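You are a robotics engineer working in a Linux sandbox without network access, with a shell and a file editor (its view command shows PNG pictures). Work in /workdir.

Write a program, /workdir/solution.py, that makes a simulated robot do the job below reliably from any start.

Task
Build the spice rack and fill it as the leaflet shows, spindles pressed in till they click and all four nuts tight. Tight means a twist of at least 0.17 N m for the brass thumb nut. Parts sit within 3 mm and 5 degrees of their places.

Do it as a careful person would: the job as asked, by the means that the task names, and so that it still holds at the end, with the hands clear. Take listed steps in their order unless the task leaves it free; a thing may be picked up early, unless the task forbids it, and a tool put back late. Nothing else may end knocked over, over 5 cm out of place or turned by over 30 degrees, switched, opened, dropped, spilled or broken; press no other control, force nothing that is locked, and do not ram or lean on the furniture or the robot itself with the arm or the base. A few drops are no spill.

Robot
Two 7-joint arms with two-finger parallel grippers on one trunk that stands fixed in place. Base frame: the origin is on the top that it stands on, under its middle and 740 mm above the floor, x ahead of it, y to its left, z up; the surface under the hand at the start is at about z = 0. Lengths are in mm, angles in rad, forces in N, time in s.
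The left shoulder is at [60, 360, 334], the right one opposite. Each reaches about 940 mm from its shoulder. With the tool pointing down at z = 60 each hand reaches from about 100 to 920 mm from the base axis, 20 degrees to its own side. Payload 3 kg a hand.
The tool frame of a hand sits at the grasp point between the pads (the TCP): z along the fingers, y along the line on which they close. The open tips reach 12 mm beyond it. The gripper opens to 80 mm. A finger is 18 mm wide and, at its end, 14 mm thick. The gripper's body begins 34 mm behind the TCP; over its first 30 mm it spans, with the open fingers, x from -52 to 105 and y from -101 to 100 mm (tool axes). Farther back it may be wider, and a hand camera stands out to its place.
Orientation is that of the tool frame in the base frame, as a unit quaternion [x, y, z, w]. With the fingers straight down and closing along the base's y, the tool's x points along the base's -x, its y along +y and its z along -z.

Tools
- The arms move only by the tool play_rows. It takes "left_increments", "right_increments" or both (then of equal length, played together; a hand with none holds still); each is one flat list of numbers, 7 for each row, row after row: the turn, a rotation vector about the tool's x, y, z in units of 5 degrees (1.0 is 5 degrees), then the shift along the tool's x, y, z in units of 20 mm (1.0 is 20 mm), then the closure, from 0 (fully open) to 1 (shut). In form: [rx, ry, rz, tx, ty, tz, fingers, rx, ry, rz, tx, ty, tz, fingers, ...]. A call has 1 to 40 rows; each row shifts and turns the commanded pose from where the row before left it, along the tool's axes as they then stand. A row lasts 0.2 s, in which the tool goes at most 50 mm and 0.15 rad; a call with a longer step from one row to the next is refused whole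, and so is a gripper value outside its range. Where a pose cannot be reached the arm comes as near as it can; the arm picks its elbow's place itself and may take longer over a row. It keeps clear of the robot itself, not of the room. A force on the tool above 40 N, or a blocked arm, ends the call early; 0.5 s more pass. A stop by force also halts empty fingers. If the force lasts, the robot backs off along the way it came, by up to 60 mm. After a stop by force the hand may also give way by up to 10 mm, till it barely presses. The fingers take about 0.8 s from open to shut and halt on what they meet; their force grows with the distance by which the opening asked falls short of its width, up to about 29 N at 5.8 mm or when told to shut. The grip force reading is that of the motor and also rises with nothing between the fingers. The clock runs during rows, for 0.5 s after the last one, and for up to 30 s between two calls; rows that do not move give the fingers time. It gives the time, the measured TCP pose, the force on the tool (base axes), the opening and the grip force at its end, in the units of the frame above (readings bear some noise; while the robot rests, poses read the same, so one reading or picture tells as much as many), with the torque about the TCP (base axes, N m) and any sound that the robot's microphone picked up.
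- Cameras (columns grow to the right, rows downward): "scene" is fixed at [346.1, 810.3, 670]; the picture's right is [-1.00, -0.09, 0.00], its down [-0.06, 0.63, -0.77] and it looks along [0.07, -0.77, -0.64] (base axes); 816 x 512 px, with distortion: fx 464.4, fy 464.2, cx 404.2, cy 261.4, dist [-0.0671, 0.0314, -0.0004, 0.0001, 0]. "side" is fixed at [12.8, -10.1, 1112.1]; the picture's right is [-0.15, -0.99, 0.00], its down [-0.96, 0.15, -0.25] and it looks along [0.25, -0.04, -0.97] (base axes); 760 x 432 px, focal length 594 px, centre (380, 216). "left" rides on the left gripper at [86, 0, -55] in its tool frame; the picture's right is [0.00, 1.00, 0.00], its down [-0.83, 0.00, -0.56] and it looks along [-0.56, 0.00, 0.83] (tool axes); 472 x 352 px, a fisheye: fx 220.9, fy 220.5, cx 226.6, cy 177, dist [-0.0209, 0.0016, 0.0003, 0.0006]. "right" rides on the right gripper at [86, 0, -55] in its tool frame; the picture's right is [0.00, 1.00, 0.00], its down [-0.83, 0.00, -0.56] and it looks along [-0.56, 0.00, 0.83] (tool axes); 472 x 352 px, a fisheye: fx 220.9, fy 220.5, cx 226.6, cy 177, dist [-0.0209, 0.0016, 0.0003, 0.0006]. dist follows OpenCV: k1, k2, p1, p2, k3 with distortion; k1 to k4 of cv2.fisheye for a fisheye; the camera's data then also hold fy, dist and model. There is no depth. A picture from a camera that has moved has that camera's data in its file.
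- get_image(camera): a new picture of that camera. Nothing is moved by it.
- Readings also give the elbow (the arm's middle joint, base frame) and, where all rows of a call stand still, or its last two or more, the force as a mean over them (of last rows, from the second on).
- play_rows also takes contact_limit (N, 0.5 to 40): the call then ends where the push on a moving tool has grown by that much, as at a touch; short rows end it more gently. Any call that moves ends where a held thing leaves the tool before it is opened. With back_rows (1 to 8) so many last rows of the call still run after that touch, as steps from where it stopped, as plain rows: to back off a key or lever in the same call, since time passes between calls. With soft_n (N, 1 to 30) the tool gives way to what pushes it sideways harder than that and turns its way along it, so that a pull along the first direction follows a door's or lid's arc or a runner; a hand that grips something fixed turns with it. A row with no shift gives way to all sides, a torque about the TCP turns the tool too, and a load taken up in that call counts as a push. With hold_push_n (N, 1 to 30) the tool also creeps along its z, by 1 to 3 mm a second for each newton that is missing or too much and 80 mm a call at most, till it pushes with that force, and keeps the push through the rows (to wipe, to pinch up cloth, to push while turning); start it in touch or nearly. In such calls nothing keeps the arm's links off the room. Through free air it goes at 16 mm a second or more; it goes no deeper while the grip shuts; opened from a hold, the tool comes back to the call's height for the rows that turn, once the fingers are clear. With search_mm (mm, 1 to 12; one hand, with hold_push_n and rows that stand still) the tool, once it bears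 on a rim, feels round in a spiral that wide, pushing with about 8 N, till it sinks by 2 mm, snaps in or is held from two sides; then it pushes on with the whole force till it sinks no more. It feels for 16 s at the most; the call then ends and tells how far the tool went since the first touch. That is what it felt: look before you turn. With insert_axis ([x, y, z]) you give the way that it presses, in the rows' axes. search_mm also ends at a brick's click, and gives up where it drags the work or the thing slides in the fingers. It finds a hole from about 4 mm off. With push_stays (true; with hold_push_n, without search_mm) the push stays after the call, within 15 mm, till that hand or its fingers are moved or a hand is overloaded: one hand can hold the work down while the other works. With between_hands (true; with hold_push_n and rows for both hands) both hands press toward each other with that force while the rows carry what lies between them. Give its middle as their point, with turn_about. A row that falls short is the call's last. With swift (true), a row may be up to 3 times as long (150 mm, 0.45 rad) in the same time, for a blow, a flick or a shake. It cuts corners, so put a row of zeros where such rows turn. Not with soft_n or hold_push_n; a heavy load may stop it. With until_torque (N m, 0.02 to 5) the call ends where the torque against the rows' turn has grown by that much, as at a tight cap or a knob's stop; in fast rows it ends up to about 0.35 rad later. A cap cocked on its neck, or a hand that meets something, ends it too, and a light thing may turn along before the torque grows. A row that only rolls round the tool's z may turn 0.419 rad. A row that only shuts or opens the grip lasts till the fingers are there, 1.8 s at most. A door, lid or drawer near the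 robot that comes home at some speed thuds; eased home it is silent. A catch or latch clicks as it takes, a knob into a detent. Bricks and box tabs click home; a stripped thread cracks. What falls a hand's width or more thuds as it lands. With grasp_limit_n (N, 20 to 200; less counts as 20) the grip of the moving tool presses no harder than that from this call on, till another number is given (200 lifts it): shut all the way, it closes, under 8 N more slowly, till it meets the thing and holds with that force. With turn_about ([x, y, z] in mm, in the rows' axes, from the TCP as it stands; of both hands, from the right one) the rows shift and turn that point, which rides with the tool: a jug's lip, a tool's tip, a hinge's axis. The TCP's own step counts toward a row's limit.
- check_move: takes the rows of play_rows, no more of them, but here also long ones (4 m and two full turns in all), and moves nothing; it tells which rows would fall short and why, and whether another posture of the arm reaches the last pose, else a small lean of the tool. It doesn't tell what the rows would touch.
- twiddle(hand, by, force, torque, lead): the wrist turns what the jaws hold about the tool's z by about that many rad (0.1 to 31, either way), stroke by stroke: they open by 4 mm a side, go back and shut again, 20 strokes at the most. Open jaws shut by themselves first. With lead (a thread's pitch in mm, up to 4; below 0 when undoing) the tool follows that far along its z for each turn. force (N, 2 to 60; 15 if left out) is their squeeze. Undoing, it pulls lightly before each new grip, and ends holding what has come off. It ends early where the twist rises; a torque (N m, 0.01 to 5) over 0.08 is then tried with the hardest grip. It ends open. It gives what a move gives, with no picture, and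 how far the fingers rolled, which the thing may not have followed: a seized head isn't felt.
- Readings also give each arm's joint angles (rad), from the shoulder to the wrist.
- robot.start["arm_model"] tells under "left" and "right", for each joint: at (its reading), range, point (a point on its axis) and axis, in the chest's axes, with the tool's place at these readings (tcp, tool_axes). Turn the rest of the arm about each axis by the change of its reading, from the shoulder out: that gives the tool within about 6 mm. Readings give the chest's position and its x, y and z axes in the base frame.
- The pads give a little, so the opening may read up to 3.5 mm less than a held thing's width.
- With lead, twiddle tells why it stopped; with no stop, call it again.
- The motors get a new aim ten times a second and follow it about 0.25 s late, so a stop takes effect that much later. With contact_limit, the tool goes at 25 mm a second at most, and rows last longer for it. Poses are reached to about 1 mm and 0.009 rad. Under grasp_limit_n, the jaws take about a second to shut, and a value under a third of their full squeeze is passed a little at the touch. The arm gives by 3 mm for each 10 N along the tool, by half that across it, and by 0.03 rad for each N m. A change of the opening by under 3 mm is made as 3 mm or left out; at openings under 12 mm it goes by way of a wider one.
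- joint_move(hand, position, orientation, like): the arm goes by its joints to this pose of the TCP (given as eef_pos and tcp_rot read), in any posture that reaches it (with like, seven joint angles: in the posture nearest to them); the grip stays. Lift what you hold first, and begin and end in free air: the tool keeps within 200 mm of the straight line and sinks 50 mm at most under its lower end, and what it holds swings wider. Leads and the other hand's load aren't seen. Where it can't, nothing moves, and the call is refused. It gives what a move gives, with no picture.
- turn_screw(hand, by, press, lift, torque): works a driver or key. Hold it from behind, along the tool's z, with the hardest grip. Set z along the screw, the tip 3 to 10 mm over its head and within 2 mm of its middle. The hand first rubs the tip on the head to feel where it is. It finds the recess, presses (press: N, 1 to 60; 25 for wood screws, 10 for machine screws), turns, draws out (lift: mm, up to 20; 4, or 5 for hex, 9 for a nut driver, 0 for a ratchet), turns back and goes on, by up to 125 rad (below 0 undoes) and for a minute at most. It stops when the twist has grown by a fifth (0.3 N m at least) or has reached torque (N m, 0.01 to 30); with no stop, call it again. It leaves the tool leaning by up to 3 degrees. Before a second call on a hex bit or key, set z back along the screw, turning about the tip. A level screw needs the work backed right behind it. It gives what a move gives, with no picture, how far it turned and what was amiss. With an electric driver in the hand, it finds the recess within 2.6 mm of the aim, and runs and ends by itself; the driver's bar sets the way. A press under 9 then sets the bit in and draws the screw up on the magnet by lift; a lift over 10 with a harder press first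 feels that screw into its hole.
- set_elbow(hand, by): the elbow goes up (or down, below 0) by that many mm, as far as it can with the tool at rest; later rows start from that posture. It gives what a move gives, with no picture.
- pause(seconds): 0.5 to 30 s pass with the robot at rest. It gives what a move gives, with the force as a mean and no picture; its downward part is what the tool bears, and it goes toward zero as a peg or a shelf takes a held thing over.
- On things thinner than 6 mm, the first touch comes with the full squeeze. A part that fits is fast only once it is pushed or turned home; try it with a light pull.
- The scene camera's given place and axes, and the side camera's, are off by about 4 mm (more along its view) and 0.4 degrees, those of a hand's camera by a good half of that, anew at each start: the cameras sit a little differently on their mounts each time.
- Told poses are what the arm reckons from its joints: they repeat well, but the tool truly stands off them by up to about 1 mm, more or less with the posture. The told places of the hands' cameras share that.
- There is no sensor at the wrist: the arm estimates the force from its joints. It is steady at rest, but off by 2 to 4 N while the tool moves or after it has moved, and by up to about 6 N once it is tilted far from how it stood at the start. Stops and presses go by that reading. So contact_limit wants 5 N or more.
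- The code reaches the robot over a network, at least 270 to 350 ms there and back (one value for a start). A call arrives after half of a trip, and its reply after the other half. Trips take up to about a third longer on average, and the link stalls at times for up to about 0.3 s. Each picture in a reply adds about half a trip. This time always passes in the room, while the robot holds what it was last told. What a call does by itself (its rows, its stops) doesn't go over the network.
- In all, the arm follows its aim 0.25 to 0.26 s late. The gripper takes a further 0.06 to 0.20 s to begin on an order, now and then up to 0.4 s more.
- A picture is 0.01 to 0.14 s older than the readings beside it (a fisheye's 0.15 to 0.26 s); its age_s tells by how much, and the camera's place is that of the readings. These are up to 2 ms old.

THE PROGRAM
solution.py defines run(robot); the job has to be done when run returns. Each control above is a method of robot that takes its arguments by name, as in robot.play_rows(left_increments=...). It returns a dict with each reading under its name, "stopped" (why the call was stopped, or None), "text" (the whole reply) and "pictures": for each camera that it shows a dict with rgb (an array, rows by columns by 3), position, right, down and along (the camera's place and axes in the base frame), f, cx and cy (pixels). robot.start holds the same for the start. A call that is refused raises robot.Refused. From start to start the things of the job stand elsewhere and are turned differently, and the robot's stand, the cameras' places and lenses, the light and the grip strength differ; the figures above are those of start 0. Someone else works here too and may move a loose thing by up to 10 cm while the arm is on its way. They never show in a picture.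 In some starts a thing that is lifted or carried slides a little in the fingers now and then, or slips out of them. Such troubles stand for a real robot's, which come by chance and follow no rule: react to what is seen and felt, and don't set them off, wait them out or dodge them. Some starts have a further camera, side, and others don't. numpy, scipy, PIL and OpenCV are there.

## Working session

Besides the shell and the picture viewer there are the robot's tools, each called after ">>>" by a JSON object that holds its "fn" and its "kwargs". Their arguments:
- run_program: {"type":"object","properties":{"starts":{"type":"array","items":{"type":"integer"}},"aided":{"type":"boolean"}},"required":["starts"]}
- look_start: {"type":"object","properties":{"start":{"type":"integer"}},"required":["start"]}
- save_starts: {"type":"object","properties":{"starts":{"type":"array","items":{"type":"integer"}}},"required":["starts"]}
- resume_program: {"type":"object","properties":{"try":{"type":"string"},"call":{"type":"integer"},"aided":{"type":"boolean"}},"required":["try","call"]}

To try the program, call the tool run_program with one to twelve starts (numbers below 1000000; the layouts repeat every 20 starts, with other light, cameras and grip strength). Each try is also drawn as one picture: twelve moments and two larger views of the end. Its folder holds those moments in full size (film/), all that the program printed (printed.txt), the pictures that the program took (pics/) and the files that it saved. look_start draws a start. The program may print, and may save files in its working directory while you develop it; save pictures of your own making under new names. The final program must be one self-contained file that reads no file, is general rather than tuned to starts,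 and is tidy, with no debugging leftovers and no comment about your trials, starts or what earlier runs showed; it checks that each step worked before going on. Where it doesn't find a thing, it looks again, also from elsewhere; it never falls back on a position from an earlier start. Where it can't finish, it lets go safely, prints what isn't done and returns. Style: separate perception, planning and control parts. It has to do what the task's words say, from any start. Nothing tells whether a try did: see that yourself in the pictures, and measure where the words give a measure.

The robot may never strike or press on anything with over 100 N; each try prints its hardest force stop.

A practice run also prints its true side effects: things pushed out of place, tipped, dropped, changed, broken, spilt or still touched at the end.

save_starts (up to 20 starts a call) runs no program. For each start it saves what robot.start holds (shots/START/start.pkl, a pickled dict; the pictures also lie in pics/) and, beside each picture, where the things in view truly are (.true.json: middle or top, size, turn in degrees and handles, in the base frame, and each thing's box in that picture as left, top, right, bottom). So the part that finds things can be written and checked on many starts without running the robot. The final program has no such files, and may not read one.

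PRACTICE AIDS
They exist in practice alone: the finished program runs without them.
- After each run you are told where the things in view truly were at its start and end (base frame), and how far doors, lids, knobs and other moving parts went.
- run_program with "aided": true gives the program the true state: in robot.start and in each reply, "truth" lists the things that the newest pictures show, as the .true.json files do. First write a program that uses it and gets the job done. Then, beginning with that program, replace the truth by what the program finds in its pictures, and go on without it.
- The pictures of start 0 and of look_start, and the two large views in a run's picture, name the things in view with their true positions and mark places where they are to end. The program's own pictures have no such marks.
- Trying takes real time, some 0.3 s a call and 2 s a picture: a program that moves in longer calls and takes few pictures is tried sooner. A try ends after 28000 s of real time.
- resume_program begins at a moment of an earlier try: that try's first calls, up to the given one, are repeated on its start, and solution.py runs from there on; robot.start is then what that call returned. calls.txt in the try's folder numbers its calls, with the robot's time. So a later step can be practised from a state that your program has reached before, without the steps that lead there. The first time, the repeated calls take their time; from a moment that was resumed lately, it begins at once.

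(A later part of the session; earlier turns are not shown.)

```bash
cd /workdir && ls && wc -l src/*.py && cat src/h_job.py
```

```text
__pycache__
bak
dev
pics
runs
shots
solution.py
src
start0
   138 src/a_geometry.py
    65 src/b_parts.py
   167 src/c0_cameras.py
   147 src/c1_fit.py
   242 src/c2_search.py
   160 src/d_kinematics.py
   181 src/e_planning.py
   399 src/f_grasps.py
   142 src/g_control.py
   363 src/h_job.py
  2004 total


# ======================================================================================================
# The job
# ======================================================================================================

ATTEMPTS = 7
IN_HAND = (5, 0.5, 5, 0.5, 8, 0.5)
RUN_DOWN_TORQUE, FINAL_TORQUE = 0.12, 0.25


class Changed(Setback):
    """The table is not as the plan took it to be."""


class Blocked(Setback):
    """The load cannot be set down where it was meant to go."""


class Job:
    """Carries out the leaflet's steps and checks each of them."""

    def __init__(self, robot):
        readings = dict(robot.start)
        self.arms = left, right = [Arm(robot, name, readings) for name in ('left', 'right')]
        left.other, right.other = right, left
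        self.bench = Bench(POLE + left.chain.stand + right.chain.stand)
        self.planner, self.navigator = Planner(self.arms, self.bench), Navigator(self.bench)
        self.seats, self.filled = seats_of(COLOURS), {}

    # Getting about and looking

    def go(self, arm, posture):
        if np.abs(arm.posture - posture).max() > 0.01:
            route = self.navigator.route(arm, posture)
            if route is None:
                raise Setback(f'the {arm.name} arm finds no way')
            arm.follow(route)

    def make_way(self, arm, postures):
        for rest in self.navigator.ways_aside(arm, postures, arm.hand()):
            route = self.navigator.route(arm.other, rest)
            if route is not None:
                return arm.other.follow(route)

    def view_from(self, arm, posture):
        """The view from a posture, in a list that is empty if the arm cannot get there."""
        route = None if posture is None else self.navigator.route(arm, posture)
        if route is None:
            return []
        arm.follow(route)
        return [arm.look()]

    def look_round(self, arm, stop, target):
        """Looks at a point from the side, and then from above the stop, where the arm stays."""
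        views = self.view_from(arm, self.navigator.side_view(arm, stop.postures[0], target))
        self.go(arm, stop.postures[0])
        return views + [arm.look()]

    def survey(self, wanted):
        """Looks over the table from above, and from further places as long as a wanted thing is missing."""
        views = []
        for spots in LOOKOUTS:
            for arm in self.arms:
                side = np.sign(arm.chain.shoulder[1])
                self.make_way(arm, [resting_postures(arm.chain)[5]])
                for x, y in spots:
                    views += self.view_from(arm, self.navigator.lookout(arm, x, side * y))
            self.bench.take_stock(views, wanted)
            if not any(thing.missing for thing in wanted):
                return views
        raise Setback('not found: ' + ', '.join(thing.kind for thing in wanted if thing.missing))

    def get_bearings(self):
        """Finds everything, and learns from the shelf how each hand's camera truly sits."""
        bench = self.bench
        for arm in self.arms:
            arm.line(raised(arm.tool, max(LOOKOUT_HEIGHT - arm.tool[2, 3], 0)), 45)
        views = self.survey(bench.landmarks)
        close = []
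        for arm in self.arms[::-1]:
            postures = self.navigator.round_of(arm, bench.shelf.frame)
            if len(postures):
                self.make_way(arm, postures)
                own = [view for posture in postures for view in self.view_from(arm, posture)]
                self.relocate(own, bench.shelf)
                fit = bench.fit(bench.shelf, bench.shelf.frame, own, (10, 6, 3, 2, 2), calibrate=len(own) > 2)
                note(f'calibrated {arm.name} {np.round(fit.values[6:], 1)} {fit.share:.2f}', 2)
                bench.shelf.place = fit.frame
                close += own
        for thing in bench.loose():
            fit = bench.fit(thing, thing.frame, views, (3, 2))
            if fit.share > 0.5:
                thing.place = fit.frame
        bench.take_stock(views, bench.things)
        if bench.missing():
            views += self.survey(bench.things)
        bench.tell_apart(close or views, views)
        self.seats = seats_of(bench.jar_order)

    def relocate(self, views, target):
        """Brings the bench up to date from the views; the target has to be among what is found."""
        before = {thing: thing.place for thing in self.bench.things if thing.support is None and not thing.missing}
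        for thing in self.bench.follow_up(views, target):
            raise Changed(f'the {thing.kind} is not where it was')
        return [thing for thing, place in before.items() if np.linalg.norm(place[:3, 3] - thing.place[:3, 3]) > 12
                or apart(place, thing.place)[1] > 0.12 and not thing.shape[0].is_round]

    # Taking up and setting down

    def take(self, transfer):
        arm, thing, hold = transfer.arm, transfer.thing, HOLDS[transfer.thing.kind]
        self.make_way(arm, [*transfer.start.postures, *transfer.end.postures])
        if abs(arm.opening - hold.wide) > 3:
            arm.open_to(hold.wide)
        variant = inverse(thing.frame) @ transfer.start.frame
        views = self.look_round(arm, transfer.start, (transfer.start.frame @ transfer.grasp)[:3, 3])
        moved = self.relocate(views, thing.root)
        if moved:
            raise Changed(f'the {moved[0].kind} has been moved')
        self.bench.examine(thing, views)
        tool = thing.frame @ variant @ transfer.grasp
        arm.line(raised(tool, 26))
        reply = arm.line(tool, 10, contact_limit=12)
        if reply['stopped'] and apart(tool, arm.tool)[0] > 3:
            arm.chain.failed.append(transfer.start.postures[1])
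            raise Setback(f'the fingers met something above the {thing.kind}')
        arm.open_to(0)
        miss = inverse(arm.tool) @ tool
        note(f'  grip {arm.opening:.1f} miss {np.round(miss[:3, 3], 1)}', 3)
        if abs(arm.opening - hold.width) > 3:
            raise Setback(f'the jaws did not close on the {thing.kind}')
        self.bench.things.remove(thing)
        thing.place = shift(miss[0, 3], 0, miss[2, 3]) @ turn(y=rotation_vector(miss[:3, :3])[1]) @ inverse(transfer.grasp)
        thing.support, arm.load = None, thing
        lift = np.subtract(*arm.chain.forward(transfer.start.postures)[:, 2, 3])
        arm.line(raised(arm.aim, 20), 6)
        arm.line(raised(arm.aim, lift - 20), 20)
        self.check_grip(arm)

    def check_grip(self, arm):
        """Gives up a load that has left the jaws."""
        if arm.load and arm.opening < HOLDS[arm.load.kind].width - 5:
            thing, arm.load = arm.load, None
            thing.place, thing.missing = on_table(*(arm.tool @ thing.place)[:2, 3]), True
            self.bench.things.append(thing)
            raise Setback(f'the {thing.kind} slipped out of the jaws')

    def measure_load(self, arm, views):
        """Sees how the held part truly sits in the jaws."""
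        thing = arm.load
        others = self.bench.fixed + self.bench.solids()
        still = Fit(thing.shape, thing.place, views, others, np.full(6, 0.02), (2,), np.eye(4), True)
        fit = Fit(thing.shape, thing.place, views, others, IN_HAND, (14, 8, 4, 2, 2), np.eye(4), True)
        note(f'  load {np.round(fit.values[[0, 1, 2, 4]], 1)} doubt {np.round(fit.doubt[[0, 2, 4]], 1)} {still.share:.2f}>{fit.share:.2f} n{fit.count}', 3)
        if False and fit.share > still.share + 0.12 and np.linalg.norm(fit.values[[0, 2, 4]]) > 2.5:
            thing.place = fit.frame
            for view in views:
                view.load = arm.held()

    def bring(self, arm, goal, seat=None):
        """Carries the load over its goal and measures there; gives the pose that the part is to take."""
        thing, bench = arm.load, self.bench
        grasp = inverse(thing.place)[None]
        stop = self.planner.stops(arm, thing, goal, grasp, HOLDS[thing.kind].loose, seat, near=arm.posture)[0]
        if not np.isfinite(stop.cost):
            raise Blocked(f'the {thing.kind} cannot be set down as it is held')
        self.make_way(arm, stop.postures)
        variant = inverse(bench.shelf.frame) @ stop.frame if seat else None
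        views = self.look_round(arm, stop, raised(stop.frame, seat.entry if seat else 0)[:3, 3])
        self.check_grip(arm)
        self.measure_load(arm, views)
        moved = self.relocate(views, bench.shelf if seat else None)
        if moved:
            raise Changed(f'the {moved[0].kind} has been moved')
        return (bench.shelf.frame @ variant if seat else stop.frame), stop

    def lower(self, arm, frame, entry):
        """Lets the load down till it bears on something; gives how far above the frame it stands then."""
        tool = frame @ inverse(arm.load.place)
        arm.line(raised(tool, entry + 14))
        way = np.concatenate([np.arange(entry + 9, 7, -5), np.arange(6, -4.5, -2)])
        arm.play([raised(tool, height) for height in way], contact_limit=8)
        self.check_grip(arm)
        note(f'  down {np.round((inverse(frame) @ arm.tool @ arm.load.place)[:3, 3], 1)}', 3)
        return self.height(arm, frame)

    @staticmethod
    def height(arm, frame):
        return (arm.tool @ arm.load.place)[2, 3] - frame[2, 3]

    def let_go(self, arm, frame, support=None):
        thing, arm.load = arm.load, None
        thing.place, thing.support = frame if support is None else inverse(support.frame) @ frame, support
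        self.bench.things.append(thing)
        arm.aim = raised(arm.tool, 0.5)
        arm.open_to(HOLDS[thing.kind].loose)
        return thing

    def rise(self, arm, stop):
        arm.line(raised(arm.aim, max(arm.chain.forward(stop.postures[0])[0, 2, 3] - arm.aim[2, 3], 20)), 20)

    def put_by(self, arm, spot):
        """Sets the load down on the table."""
        frame, stop = self.bring(arm, spot)
        if self.lower(arm, frame, 0) > 6:
            self.rise(arm, stop)
            raise Blocked('the spot on the table is not free')
        self.let_go(arm, frame)
        self.rise(arm, stop)

    # Building

    def insert(self, arm, seat):
        """Puts the load into its seat and makes it fast there."""
        frame, stop = self.bring(arm, self.bench.shelf.frame @ seat.place, seat)
        arm.sounds.clear()
        height = self.lower(arm, frame, seat.entry)
        if height > seat.resting + 2.6:
            arm.feel_in(10, 4)
            if self.height(arm, frame) > seat.resting + 2.6:
                arm.line(raised(arm.aim, -self.height(arm, frame) - 3), 4, contact_limit=8)
            self.check_grip(arm)
            height = self.height(arm, frame)
            note(f'  felt {np.round((inverse(frame) @ arm.tool @ arm.load.place)[:3, 3], 1)}', 2)
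        if not -3.5 < height - seat.resting < 2.6 and not (seat.kind == 'spindle' and -3.5 < height < 6):
            self.rise(arm, stop)
            arm.chain.failed.append(stop.postures[1])
            raise Setback(f'the {seat.kind} did not go in')
        if seat.kind == 'spindle':
            self.click_home(arm, frame, stop)
        thing = self.let_go(arm, self.bench.shelf.frame @ seat.place, self.bench.shelf)
        thing.fitted = True
        self.filled[seat] = thing
        if seat.kind == 'nut':
            self.tighten(arm)
        self.rise(arm, stop)

    def click_home(self, arm, frame, stop):
        for force in (25, 34):
            if not any('snap' in sound or 'click' in sound for sound in arm.sounds):
                arm.line(raised(arm.aim, -self.height(arm, frame) - 12), 2, contact_limit=force)
                note(f'  pushed {self.height(arm, frame):.1f}', 3)
        if not any('snap' in sound or 'click' in sound for sound in arm.sounds):
            self.rise(arm, stop)
            raise Setback('the spindle did not click')

    def tighten(self, arm):
        """Runs down the nut between the jaws and tightens it."""
        middle, rolled = arm.tool[:3, 3], 0.0
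        for _ in range(6):
            firm, angle = arm.twiddle(16.0, RUN_DOWN_TORQUE, lead=1.0)
            rolled += angle
            note(f'  nut {rolled:.1f} {np.round(arm.tool[:3, 3] - middle, 1)}', 3)
            if firm:
                break
            arm.line(shift(*np.clip(middle - arm.tool[:3, 3], -3, 3)[:2]) @ arm.aim)
        if not any(arm.twiddle(1.5, FINAL_TORQUE)[0] for _ in range(2)):
            raise Setback('the nut did not come tight')

    def carry_out(self, transfer):
        note(f'{transfer.thing.kind} by {transfer.arm.name} cost {transfer.cost:.1f} tilt {tilt_of(DOWN @ transfer.grasp):.1f} x {transfer.grasp[0, 3]:.0f}' + ('' if transfer.seat else f' to {np.round(transfer.end.frame[:2, 3])}'), 2)
        self.take(transfer)
        if transfer.seat:
            self.insert(transfer.arm, transfer.seat)
        else:
            self.put_by(transfer.arm, transfer.end.frame)

    def unload(self, arm):
        """Puts the load down on any free spot."""
        for spot in self.planner.free_spots(arm.load, 8):
            try:
                return self.put_by(arm, spot)
            except Blocked:
                continue
        raise Setback(f'there is no place for the {arm.load.kind}')

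    def persist(self, step):
        """Repeats a step, getting clear and looking anew after each setback, till it says that it is done."""
        setbacks = 0
        for _ in range(3 * ATTEMPTS):
            try:
                if step():
                    return
            except Setback as setback:
                note(f'SETBACK {setback}', 1)
                setbacks += 0.4 if isinstance(setback, Changed) else 1
                if setbacks >= ATTEMPTS:
                    raise
                self.get_clear()
        raise Setback('too many moves were needed')

    def get_clear(self):
        for arm in self.arms:
            try:
                self.check_grip(arm)
            except Setback as setback:
                note(f'SETBACK {setback}', 1)
            if not arm.load and arm.closure > 0.95:
                arm.open_to(max(arm.opening + 14, 30))
            hand = arm.hand()
            lowest = (carry(arm.tool, hand[:, :3])[:, 2] - hand[:, 3]).min()
            if lowest < CEILING - 15:
                arm.aim = arm.tool
                arm.line(raised(arm.aim, CEILING - lowest), 15)

    def holder_of_load(self):
        return next((arm for arm in self.arms if arm.load), None)

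    def make_room(self):
        """Moves the shelf if the hands cannot work on it, and parts that the rack would shut in."""
        if self.holder_of_load():
            self.unload(self.holder_of_load())
        if self.bench.missing():
            self.survey(self.bench.things)
        transfer = not self.resited and self.planner.better_site(self.seats)
        self.resited = not transfer
        transfer = transfer or self.planner.hemmed_in(self.seats)
        if transfer:
            self.carry_out(transfer)
            self.resited = True
        return not transfer

    def fill(self, seat):
        arm = self.holder_of_load()
        if self.bench.missing():
            self.survey(self.bench.things)
        if arm and arm.load.kind == seat.kind:
            try:
                self.insert(arm, seat)
            except Blocked:
                self.unload(arm)
        elif arm:
            self.unload(arm)
        elif seat not in self.filled:
            transfer = self.planner.next_transfer(seat)
            if transfer is None:
                raise Setback(f'no hand gets the {seat.kind} to its place')
            self.carry_out(transfer)
        return seat in self.filled

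    def rest(self):
        for arm in self.arms:
            self.go(arm, resting_postures(arm.chain)[0])

    def work(self):
        self.resited = False
        self.persist(lambda: self.get_bearings() or True)
        self.persist(self.make_room)
        for seat in self.seats:
            self.persist(lambda: self.fill(seat))


def run(robot):
    job = Job(robot)
    try:
        job.work()
    except Setback as setback:
        print(f'Stopped, because {setback}.')
    undone = [seat.kind for seat in job.seats if seat not in job.filled]
    print('Not done: ' + ', '.join(undone) if undone else 'The rack is built and filled.')
    job.get_clear()
    job.rest()
```

```bash
cd /workdir && cat src/f_grasps.py
```

```text
# ======================================================================================================
# Planning: grasps and transfers
# ======================================================================================================

DOWN = turn(y=np.pi)
CEILING = 108.0
TABLE_HALF_WIDTH = 420.0
TILTS = (0.0, 0.12, 0.24, 0.36, 0.48, 0.62, 0.76, 0.9, 1.1, 1.3, 1.5)


def raised(frame, height):
    return shift(z=height) @ frame


def tips_below(tilt):
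    """How far the fingertips reach below the TCP of a hand that tilts about the line on which its jaws close."""
    return 12 * np.cos(tilt) + 9 * abs(np.sin(tilt))


class Hold:
    """How a kind of part is held: the TCP's height on it, the jaws' reading, and the freedom that is left.

    `turns` counts the turns about z that leave the part as it is, and `offsets` maps places along the
    part to how unwelcome they are. The hand may tilt about the line on which its jaws close. `further`
    lists grasps of last resort, each as offset, height, tilt and cost.
    """

    def __init__(self, height, width, turns, offsets, most_tilt, yaws=(0.0,), spare=18.0, further=()):
        self.width, self.wide, self.loose = width, width + spare, width + spare - 5
        self.turns = np.array([turn(z=2 * np.pi * i / turns) for i in range(turns)])
        tilts = sorted({sign * tilt for tilt in TILTS for sign in (1, -1) if tilt <= most_tilt})
        choices = [(x, max(height, 1.5 + tips_below(t)), t, cost + 2.5 * abs(t)) for x, cost in offsets.items() for t in tilts]
        choices += further
        self.grasps = np.array([on_table(x, 0, yaw, z) @ DOWN @ turn(y=t) for x, z, t, _ in choices for yaw in yaws])
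        self.costs = np.repeat([cost for *_, cost in choices], len(yaws))


RAIL_HOLD = Hold(13.5, 19.3, 2, {0: 0, -25: 0.5, 25: 0.5, -50: 1.2, 50: 1.2, -85: 3.0, 85: 3.0, -110: 5.0, 110: 5.0}, 0.9)
HOLDS = {
    'shelf': Hold(24.5, 12.5, 1, {0: 0}, 0.24, yaws=(np.pi / 2, -np.pi / 2), spare=27),
    'back board': Hold(50, 8.6, 2, {-28: 0, 0: 0.4, 28: 0.6, -55: 0.6, 55: 1.0, -85: 2.0, 85: 2.0}, 0.9),
    'spindle': Hold(54, 12.8, 24, {0: 0}, 0.9),
    'end board': Hold(44, 21.6, 2, {0: 0, -16: 0.5, 16: 0.5, -37: 3.0, 37: 3.0}, 1.3),
    'grooved rail': RAIL_HOLD,
    'bored rail': RAIL_HOLD,
    'nut': Hold(14, 20.6, 24, {0: 0}, 0.9, further=[(x, 21.2, 1.0, 3 + x / 4) for x in (2, 5, 8)]),
    **{f'{colour} jar': Hold(85, 43.5, 24, {0: 0}, 1.5) for colour in COLOURS},
}


UNSTEADY = ('back board', 'spindle')


class Seat:
    """Where a kind of part belongs on the shelf.

    `entry` tells how far above that it meets what it goes into, and `resting` how far above that it
    comes to rest before it is pressed or turned home.
    """

    def __init__(self, kind, place, entry, resting=0.0):
        self.kind, self.place, self.entry, self.resting = kind, place, entry, resting


def seats_of(jar_order):
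    """The leaflet's steps, in their order."""
    return [Seat('back board', shift(0, STUD_Y, 12), 6),
            *(Seat('spindle', shift(x, -STUD_Y, 8), 10, 3) for x in SPINDLE_X),
            *(Seat('end board', on_table(x, 0, np.pi / 2, SHELF_TOP), 71) for x in (STUD_X, -STUD_X)),
            Seat('grooved rail', shift(0, STUD_Y, 68), 21), Seat('bored rail', shift(0, -STUD_Y, 68), 21),
            *(Seat('nut', shift(x * STUD_X, y * STUD_Y, 78), 11, 6) for x, y in ((1, 1), (-1, -1), (1, -1), (-1, 1))),
            *(Seat(f'{colour} jar', shift(x, 0, 10), 8) for colour, x in zip(jar_order, POCKET_X))]


class Stop:
    """One end of a transfer: the part's pose, and the arm's postures above it and at it."""

    def __init__(self, cost, frame=None, postures=None):
        self.cost, self.frame, self.postures = cost, frame, postures


def stops_at(space, frames, grasps, opening, least_lift, near=None):
    """For each grasp, the easiest way down to a part that may stand in any of the poses."""
    hand = hand_spheres(opening)
    tools = frames @ grasps[:, None]
    costs = 2 * shortfall(space.hand_gaps(tools.reshape(-1, 4, 4), hand), 1.4, 8).reshape(tools.shape[:2])
    postures, strains = np.zeros(costs.shape + (2, 7)), np.full(costs.shape, np.inf)
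    for lift, extra in ((max(CEILING - frames[0, 2, 3], least_lift), 0.0), (least_lift, 1.0)):
        wanted = np.isfinite(costs) & (strains.min(1, keepdims=True) > 2 * extra)
        if wanted.any():
            found, strain = space.reach(np.stack([raised(tools[wanted], lift), tools[wanted]], 1), hand)
            better = strain + extra < strains[wanted]
            postures[wanted] = np.where(better[:, None, None], found, postures[wanted])
            strains[wanted] = np.minimum(strain + extra, strains[wanted])
    costs += strains
    order = costs if near is None else costs + 0.25 * posture_distance(postures[:, :, 0], near)
    return [Stop(costs[i, j], frames[j], postures[i, j]) for i, j in enumerate(order.argmin(1))]


class Transfer:
    """One arm takes a thing and sets it down: at its seat, or for the time being on the table."""

    def __init__(self, arm, thing, grasp, start, end, cost, seat=None):
        self.arm, self.thing, self.grasp, self.start, self.end = arm, thing, grasp, start, end
        self.cost, self.seat = cost, seat


def bother_of_moving(thing):
    return 0.8 + thing.shape[0].half[0] / 70


def cheapest(options):
    options = [option for option in options if option is not None and np.isfinite(option.cost)]
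    return min(options, key=lambda option: option.cost, default=None)


class Planner:
    """Chooses arms, grasps and places to put things by, from what is believed about the table."""

    def __init__(self, arms, bench):
        self.arms, self.bench = arms, bench

    def space(self, arm, *without, alone=False):
        return Space(arm.chain, arm.other.chain, self.bench.solids(*without), None if alone else arm.other.body())

    def stops(self, arm, thing, frame, grasps, opening, seat=None, without=(), near=None):
        """The ways down to a thing, if it stood at the frame."""
        hold = HOLDS[thing.kind]
        space = self.space(arm, thing, *without, alone=True)
        space.things += [s.moved(frame) for s in thing.shape[thing.kind == 'shelf':]]
        found = stops_at(space, frame @ hold.turns, grasps, opening, max(seat.entry + 14, 36) if seat else 36, near)
        if seat and seat.kind == 'nut':
            for stop, grasp in zip(found, grasps):
                stop.cost += self._twirling(space, stop, grasp) if np.isfinite(stop.cost) else 0
        return found

    @staticmethod
    def _twirling(space, stop, grasp):
        """The strain of turning the hand all round over a stud, which takes an upright hand."""
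        if tilt_of(DOWN @ grasp) > 0.11:
            return np.inf
        postures = np.tile(stop.postures[1], (16, 1))
        postures[:, 6] = np.linspace(space.chain.low[6], space.chain.high[6], 16)
        of_hand, _, spare = space.gaps(postures, hand_spheres(36))
        return float(shortfall(of_hand.min(), 1.0, 1.5) + 1.5 * shortfall(spare.min(), 6, 35))

    def transfer(self, things, goal, seat=None, without=(), arms=None):
        """The easiest way for one arm to bring one of the things straight to the goal."""
        hold, best = HOLDS[things[0].kind], None
        for low, high in ((-1, 0.65), (0.65, 1.7), (1.7, np.inf)):
            chosen = np.flatnonzero((hold.costs > low) & (hold.costs <= high))
            if seat and seat.kind == 'nut':
                chosen = chosen[hold.costs[chosen] == 0]
            for arm in arms or self.arms:
                if not len(chosen) or best and best.cost < low + 0.6:
                    continue
                ends = self.stops(arm, things[0], goal, hold.grasps[chosen], hold.loose, seat, without)
                usable = [(i, end) for i, end in zip(chosen, ends) if hold.costs[i] + end.cost < (best.cost if best else np.inf)]
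                for thing in things if usable else ():
                    starts = self.stops(arm, thing, thing.frame, hold.grasps[[i for i, _ in usable]], hold.wide,
                                        thing.seat, without)
                    best = cheapest([best] + [Transfer(arm, thing, hold.grasps[i], start, end, hold.costs[i] + start.cost + end.cost, seat)
                                              for (i, end), start in zip(usable, starts)])
        return best

    def _table_poses(self, thing):
        """Poses for a thing on the table before the robot, the spheres that it fills there, and how unhandy each is."""
        yaws = [0.0] if thing.shape[0].is_round else yaw_of(thing.frame) + np.arange(-6, 6) * np.pi / 12
        frames = np.array([on_table(x, y, yaw) for yaw in yaws for x in range(160, 560, 20) for y in range(-400, 401, 20)])
        spheres = thing.shape[0].spheres(25)
        centres = spheres[:, :3] @ frames[:, :3, :3].transpose(0, 2, 1) + frames[:, None, :3, 3]
        reach = np.array([np.linalg.norm(frames[:, :2, 3] - arm.chain.shoulder[:2], axis=1) for arm in self.arms])
        costs = ((np.maximum(330 - reach, 0) + np.maximum(reach - 640, 0)).sum(0) / 100
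                 + np.linalg.norm(frames[:, :2, 3] - (330, 0), axis=1) / 700)
        kept = (np.abs(centres[..., 1]) + spheres[:, 3]).max(1) < TABLE_HALF_WIDTH
        return frames[kept], (centres[kept], spheres[:, 3]), costs[kept]

    @staticmethod
    def _best_apart(frames, costs, count):
        best = []
        while len(best) < count and np.isfinite(costs.min()):
            best.append(frames[costs.argmin()])
            alike = np.abs(frames[:, :2, 0] @ best[-1][:2, 0]) > 0.8
            costs[alike & (np.linalg.norm(frames[:, :2, 3] - best[-1][:2, 3], axis=1) < 70)] = np.inf
        return best

    def free_spots(self, thing, count, shun=()):
        """Poses for a thing on the open table, the roomiest and handiest first."""
        frames, spheres, costs = self._table_poses(thing)
        costs += 2 * shortfall(gap_to_solids(*spheres, self.bench.solids(thing) + self.bench.fixed + list(shun)), 22, 110)
        return self._best_apart(frames, costs, count)

    def sites(self, count):
        """Poses for the shelf that leave a hand room to turn over each stud, even if parts have to make way."""
        bench = self.bench
        frames, spheres, costs = self._table_poses(bench.shelf)
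        studs = np.array([(x, y, 130) for x in (-STUD_X, STUD_X) for y in (-STUD_Y, STUD_Y)])
        studs = studs @ frames[:, :3, :3].transpose(0, 2, 1) + frames[:, None, :3, 3]
        costs += (2 * shortfall(gap_to_solids(studs, 145.0, bench.fixed + bench.leaflet.solids()), 0, 70)
                  + shortfall(gap_to_solids(*spheres, bench.solids(bench.shelf, *bench.loose())), 25, 90))
        for thing in bench.loose():
            costs += bother_of_moving(thing) * (1 - 0.9 * ramp(gap_to_solids(*spheres, thing.solids()), 22, 23))
        return self._best_apart(frames, costs, count)

    def in_the_way(self, site):
        """The loose parts that stand on a site for the shelf."""
        spheres = self.bench.shelf.shape[0].moved(site).spheres(25)
        return [thing for thing in self.bench.loose() if gap_to_solids(spheres[None, :, :3], spheres[:, 3], thing.solids()) < 17]

    def aside(self, thing, shun=()):
        """A transfer of a loose thing to a free spot."""
        best = None
        for spot in self.free_spots(thing, 5, shun):
            best = cheapest([best, self.transfer([thing], spot)])
            if best and best.end.cost < 1.5:
                break
        return best

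    def relay(self, things, seat, bound):
        """A first leg to a free spot from where the thing can be brought to its seat, if both cost less than the bound."""
        best = None
        for spot in self.free_spots(things[0], 6):
            second = self.transfer([Thing(seat.kind, spot)], self.bench.shelf.frame @ seat.place, seat)
            first = second and second.cost < bound - 1.5 and self.transfer(things, spot)
            if first and first.cost + second.cost + 1.5 < bound:
                best, bound = first, first.cost + second.cost + 1.5
                if second.cost < 1.5 and first.end.cost < 1.5:
                    break
        return best

    def clearing(self, things, goals, seat=None, shun=()):
        """A transfer that takes a loose thing out of the way, so that one of the things gets to one of the goals."""
        places = [thing.frame for thing in things] + goals[:1]
        distances = {other: min(other.solids()[0].distance(place[:3, 3]) for place in places) for other in self.bench.loose()}
        for other in sorted(distances, key=distances.get):
            if other not in things and distances[other] < 240:
                if any(self.transfer(things, goal, None if index else seat, [other]) for index, goal in enumerate(goals)):
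                    radius = max(distances[other] + 50, 130)
                    best = self.aside(other, [*shun, *(cylinder(radius, (0, 50), None, *place[:2, 3]) for place in places)])
                    if best:
                        return best
        return None

    def next_transfer(self, seat):
        """What to do next so that the seat gets its part."""
        things = [thing for thing in self.bench.of(seat.kind) if not thing.fitted]
        things = [thing for thing in things if thing.support is self.bench.shelf] or things
        goal = self.bench.shelf.frame @ seat.place
        direct = self.transfer(things, goal, seat)
        if direct and direct.cost < 3 or seat.kind in UNSTEADY:
            return direct or self.clearing(things, [goal], seat)
        return (self.relay(things, seat, direct.cost if direct else np.inf) or direct
                or self.clearing(things, [goal] + self.free_spots(things[0], 2), seat))

    def hardship(self, frame, seats, bound):
        """How hard the rack would be to build on a shelf at the frame; infinite once that passes the bound."""
        shelf, total = self.bench.shelf, 0.0
        place, shelf.place = shelf.place, frame
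        for seat in seats[11:7:-1] + seats[5::-1]:
            thing, hold = self.bench.of(seat.kind)[0], HOLDS[seat.kind]
            if thing.support is None:
                easy = hold.costs < 0.7
                cost = min(stop.cost + extra for arm in self.arms for extra, stop in zip(hold.costs[easy], self.stops(
                    arm, thing, frame @ seat.place, hold.grasps[easy], hold.loose, seat, self.bench.loose())))
            else:
                transfer = self.transfer(self.bench.of(seat.kind), frame @ seat.place, seat, self.bench.loose())
                cost = transfer.cost if transfer else np.inf
            total += max(cost - 1.5, 0)
            if total >= bound:
                break
        shelf.place = place
        return total if total < bound else np.inf

    def better_site(self, seats):
        """Where the shelf has to go for the hands to get at it, or None if it may stay."""
        shelf, best = self.bench.shelf, None
        bound = self.hardship(shelf.frame, seats, np.inf) - 4
        note(f'hardship {bound + 4:.1f}', 2)
        for site in self.sites(8) if bound > 0 else ():
            bother = sum(map(bother_of_moving, self.in_the_way(site)))
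            if bother < bound and self.transfer([shelf], site, without=self.bench.loose()):
                hardship = bother + self.hardship(site, seats, bound - bother)
                note(f'  site {np.round(site[:2, 3])} {np.degrees(yaw_of(site)):.0f} {bother:.1f} {hardship:.1f}', 3)
                if hardship < bound:
                    best, bound = site, hardship - 1
        return best

    def towards_site(self, site):
        """What to do next so that the shelf gets to the site."""
        shelf = self.bench.shelf
        shun = [shelf.shape[0].grown(15).moved(site)]
        for thing in self.in_the_way(site):
            return self.aside(thing, shun) or self.clearing([thing], self.free_spots(thing, 2, shun), shun=shun)
        return self.transfer([shelf], site) or self.clearing([shelf], [site], shun=shun)

    def hemmed_in(self, seats):
        """A transfer that takes a part away from where the growing rack would shut it in."""
        bench = self.bench
        loose = bench.loose()
        for thing in loose:
            if bench.shelf.solids()[0].distance(thing.frame[:3, 3]) < 140:
                hold = HOLDS[thing.kind]
                rack = [Thing(seat.kind, seat.place, bench.shelf) for seat in seats[:[s.kind for s in seats].index(thing.kind)]]
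                bench.things += rack
                later = min(stop.cost + extra for arm in self.arms for extra, stop in zip(
                    hold.costs, self.stops(arm, thing, thing.frame, hold.grasps, hold.wide, None, loose)))
                del bench.things[-len(rack):]
                if later > 3.5:
                    best = self.aside(thing)
                    if best and best.cost < later - 1:
                        return best
        return None


# ======================================================================================================
# Planning: travel and places to look from
# ======================================================================================================

UNSEEN = [box((-100, 800), 2000, (0, 130)), box((440, 800), 2000, (0, 270))]
LOOKOUTS = [[(170, 50), (400, 90), (400, 330), (350, 560), (130, 650)],
            [(280, -40), (470, 200), (280, 220), (300, 430), (480, 470), (240, 660), (0, 620)]]
LOOKOUT_HEIGHT = 420.0


class Navigator:
    """Finds routes for the arms, and postures from which to look."""

    def __init__(self, bench):
        self.bench, self.random = bench, np.random.default_rng(0)

    def space(self, arm):
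        unseen = UNSEEN if self.bench.leaflet.missing else []
        return Space(arm.chain, arm.other.chain, self.bench.solids() + unseen, arm.other.body())

    def route(self, arm, goal):
        """Keeps above the height of all parts and well clear of everything, as far as there is a way to."""
        high, hand = self.space(arm), arm.hand()
        lowest = (arm.chain.spheres([arm.posture, goal], hand)[1][..., 2] - hand[:, 3]).min()
        if lowest > CEILING - 18:
            high.things.append(box((-200, 800), 2000, (0, CEILING - 25)))
        for space, margins in ((high, (25, 30, 15)), (self.space(arm), (20, 25, 8)), (self.space(arm), (12, 16, 2))):
            route = space.route(arm.posture, goal, hand, margins, self.random)
            if route:
                return route
        return None

    def ways_aside(self, arm, postures, hand):
        """Postures for the other arm that leave room for these, the best first; none if there is room."""
        def room(spheres):
            return min(gap_to_spheres(*spheres_of, spheres[None, :, :3], spheres[:, 3]).min(), 130)

        other = arm.other
        spheres_of = np.concatenate(arm.chain.spheres(postures, hand), 1), np.append(arm.chain.body[:, 3], hand[:, 3])
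        rests = resting_postures(other.chain)
        rooms = np.array([room(other.chain.filled(rest, other.hand())) for rest in rests])
        if other.tool[2, 3] > 380 and room(other.body()) > rooms.max() - 8:
            return []
        return rests[np.argsort(4 * np.arange(len(rests)) - rooms)]

    def lookout(self, arm, x, y):
        """A posture that has the camera look straight down from high above a spot, or None."""
        heading = np.arctan2(y - arm.chain.shoulder[1], x - arm.chain.shoulder[0])
        turns = np.array([0, 0.8, -0.8])
        tools = [[on_table(x, y, heading + np.pi / 2 + angle, LOOKOUT_HEIGHT) @ turn(x=np.pi) @ inverse(arm.lens.seat)]
                 for angle in turns]
        postures, strains = self.space(arm).reach(tools, arm.hand())
        best = (strains + np.abs(turns)).argmin()
        return postures[best, 0] if np.isfinite(strains[best]) else None

    def _ease(self, space, postures, hand):
        return space.strain(postures, hand) + 2 * shortfall(space.gaps(postures, hand)[0], 10, 20)

    def round_of(self, arm, frame):
        """Four postures above a thing that differ only by the wrist's turn."""
        space, hand, chain = self.space(arm), arm.hand(), arm.chain
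        space.other = None
        heading = np.arctan2(*(frame[:2, 3] - chain.shoulder[:2])[::-1])
        choices = np.array(list(itertools.product((0, 70, -70), (0, 70, -70), (0, 0.3, -0.3, 0.55))))
        tools = [[on_table(*frame[:2, 3], heading, 160 + 60 * abs(tilt)) @ shift(x, y) @ DOWN @ turn(y=tilt)] for x, y, tilt in choices]
        postures, strains = space.reach(tools, hand)
        rounds = np.repeat(postures, 4, 1)
        rounds[..., 6] = (chain.low[6] + chain.high[6]) / 2 + np.array([-2.2, -0.75, 0.75, 2.2])
        costs = strains + self._ease(space, rounds.reshape(-1, 7), hand).reshape(-1, 4).max(1) + np.abs(choices) @ (0.01, 0.01, 2)
        return rounds[costs.argmin()] if np.isfinite(costs.min()) else []

    def side_view(self, arm, posture, target):
        """A posture near the given one from which the camera sees a point from another side, or None."""
        space, chain = self.space(arm), arm.chain
        choices = np.array(list(itertools.product((1.57, -1.57, 1.05, -1.05, 2.1, -2.1), (0, 60))))
        tools = np.array([raised(chain.forward(posture)[0], height) @ turn(z=angle) for angle, height in choices])
        seeds = posture + np.outer(choices[:, 0], np.eye(7)[6]) * np.sign(chain.axes[6] @ chain.tool[:3, 2])
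        postures, reached = chain.solve(tools, np.clip(seeds, chain.low, chain.high))
        eyes = (tools @ arm.lens.seat)[:, :3, 3]
        hidden = [nearest_hit(eye, unit(target - eye)[None], space.things)[0] < np.linalg.norm(target - eye) - 30 for eye in eyes]
        costs = (self._ease(space, postures, arm.hand()) + np.abs(np.abs(choices[:, 0]) - 1.57) + choices[:, 1] / 200
                 + 0.15 * posture_distance(postures, arm.posture) + 1.5 * np.array(hidden) + np.where(reached, 0, np.inf))
        return postures[costs.argmin()] if np.isfinite(costs.min()) else None
```

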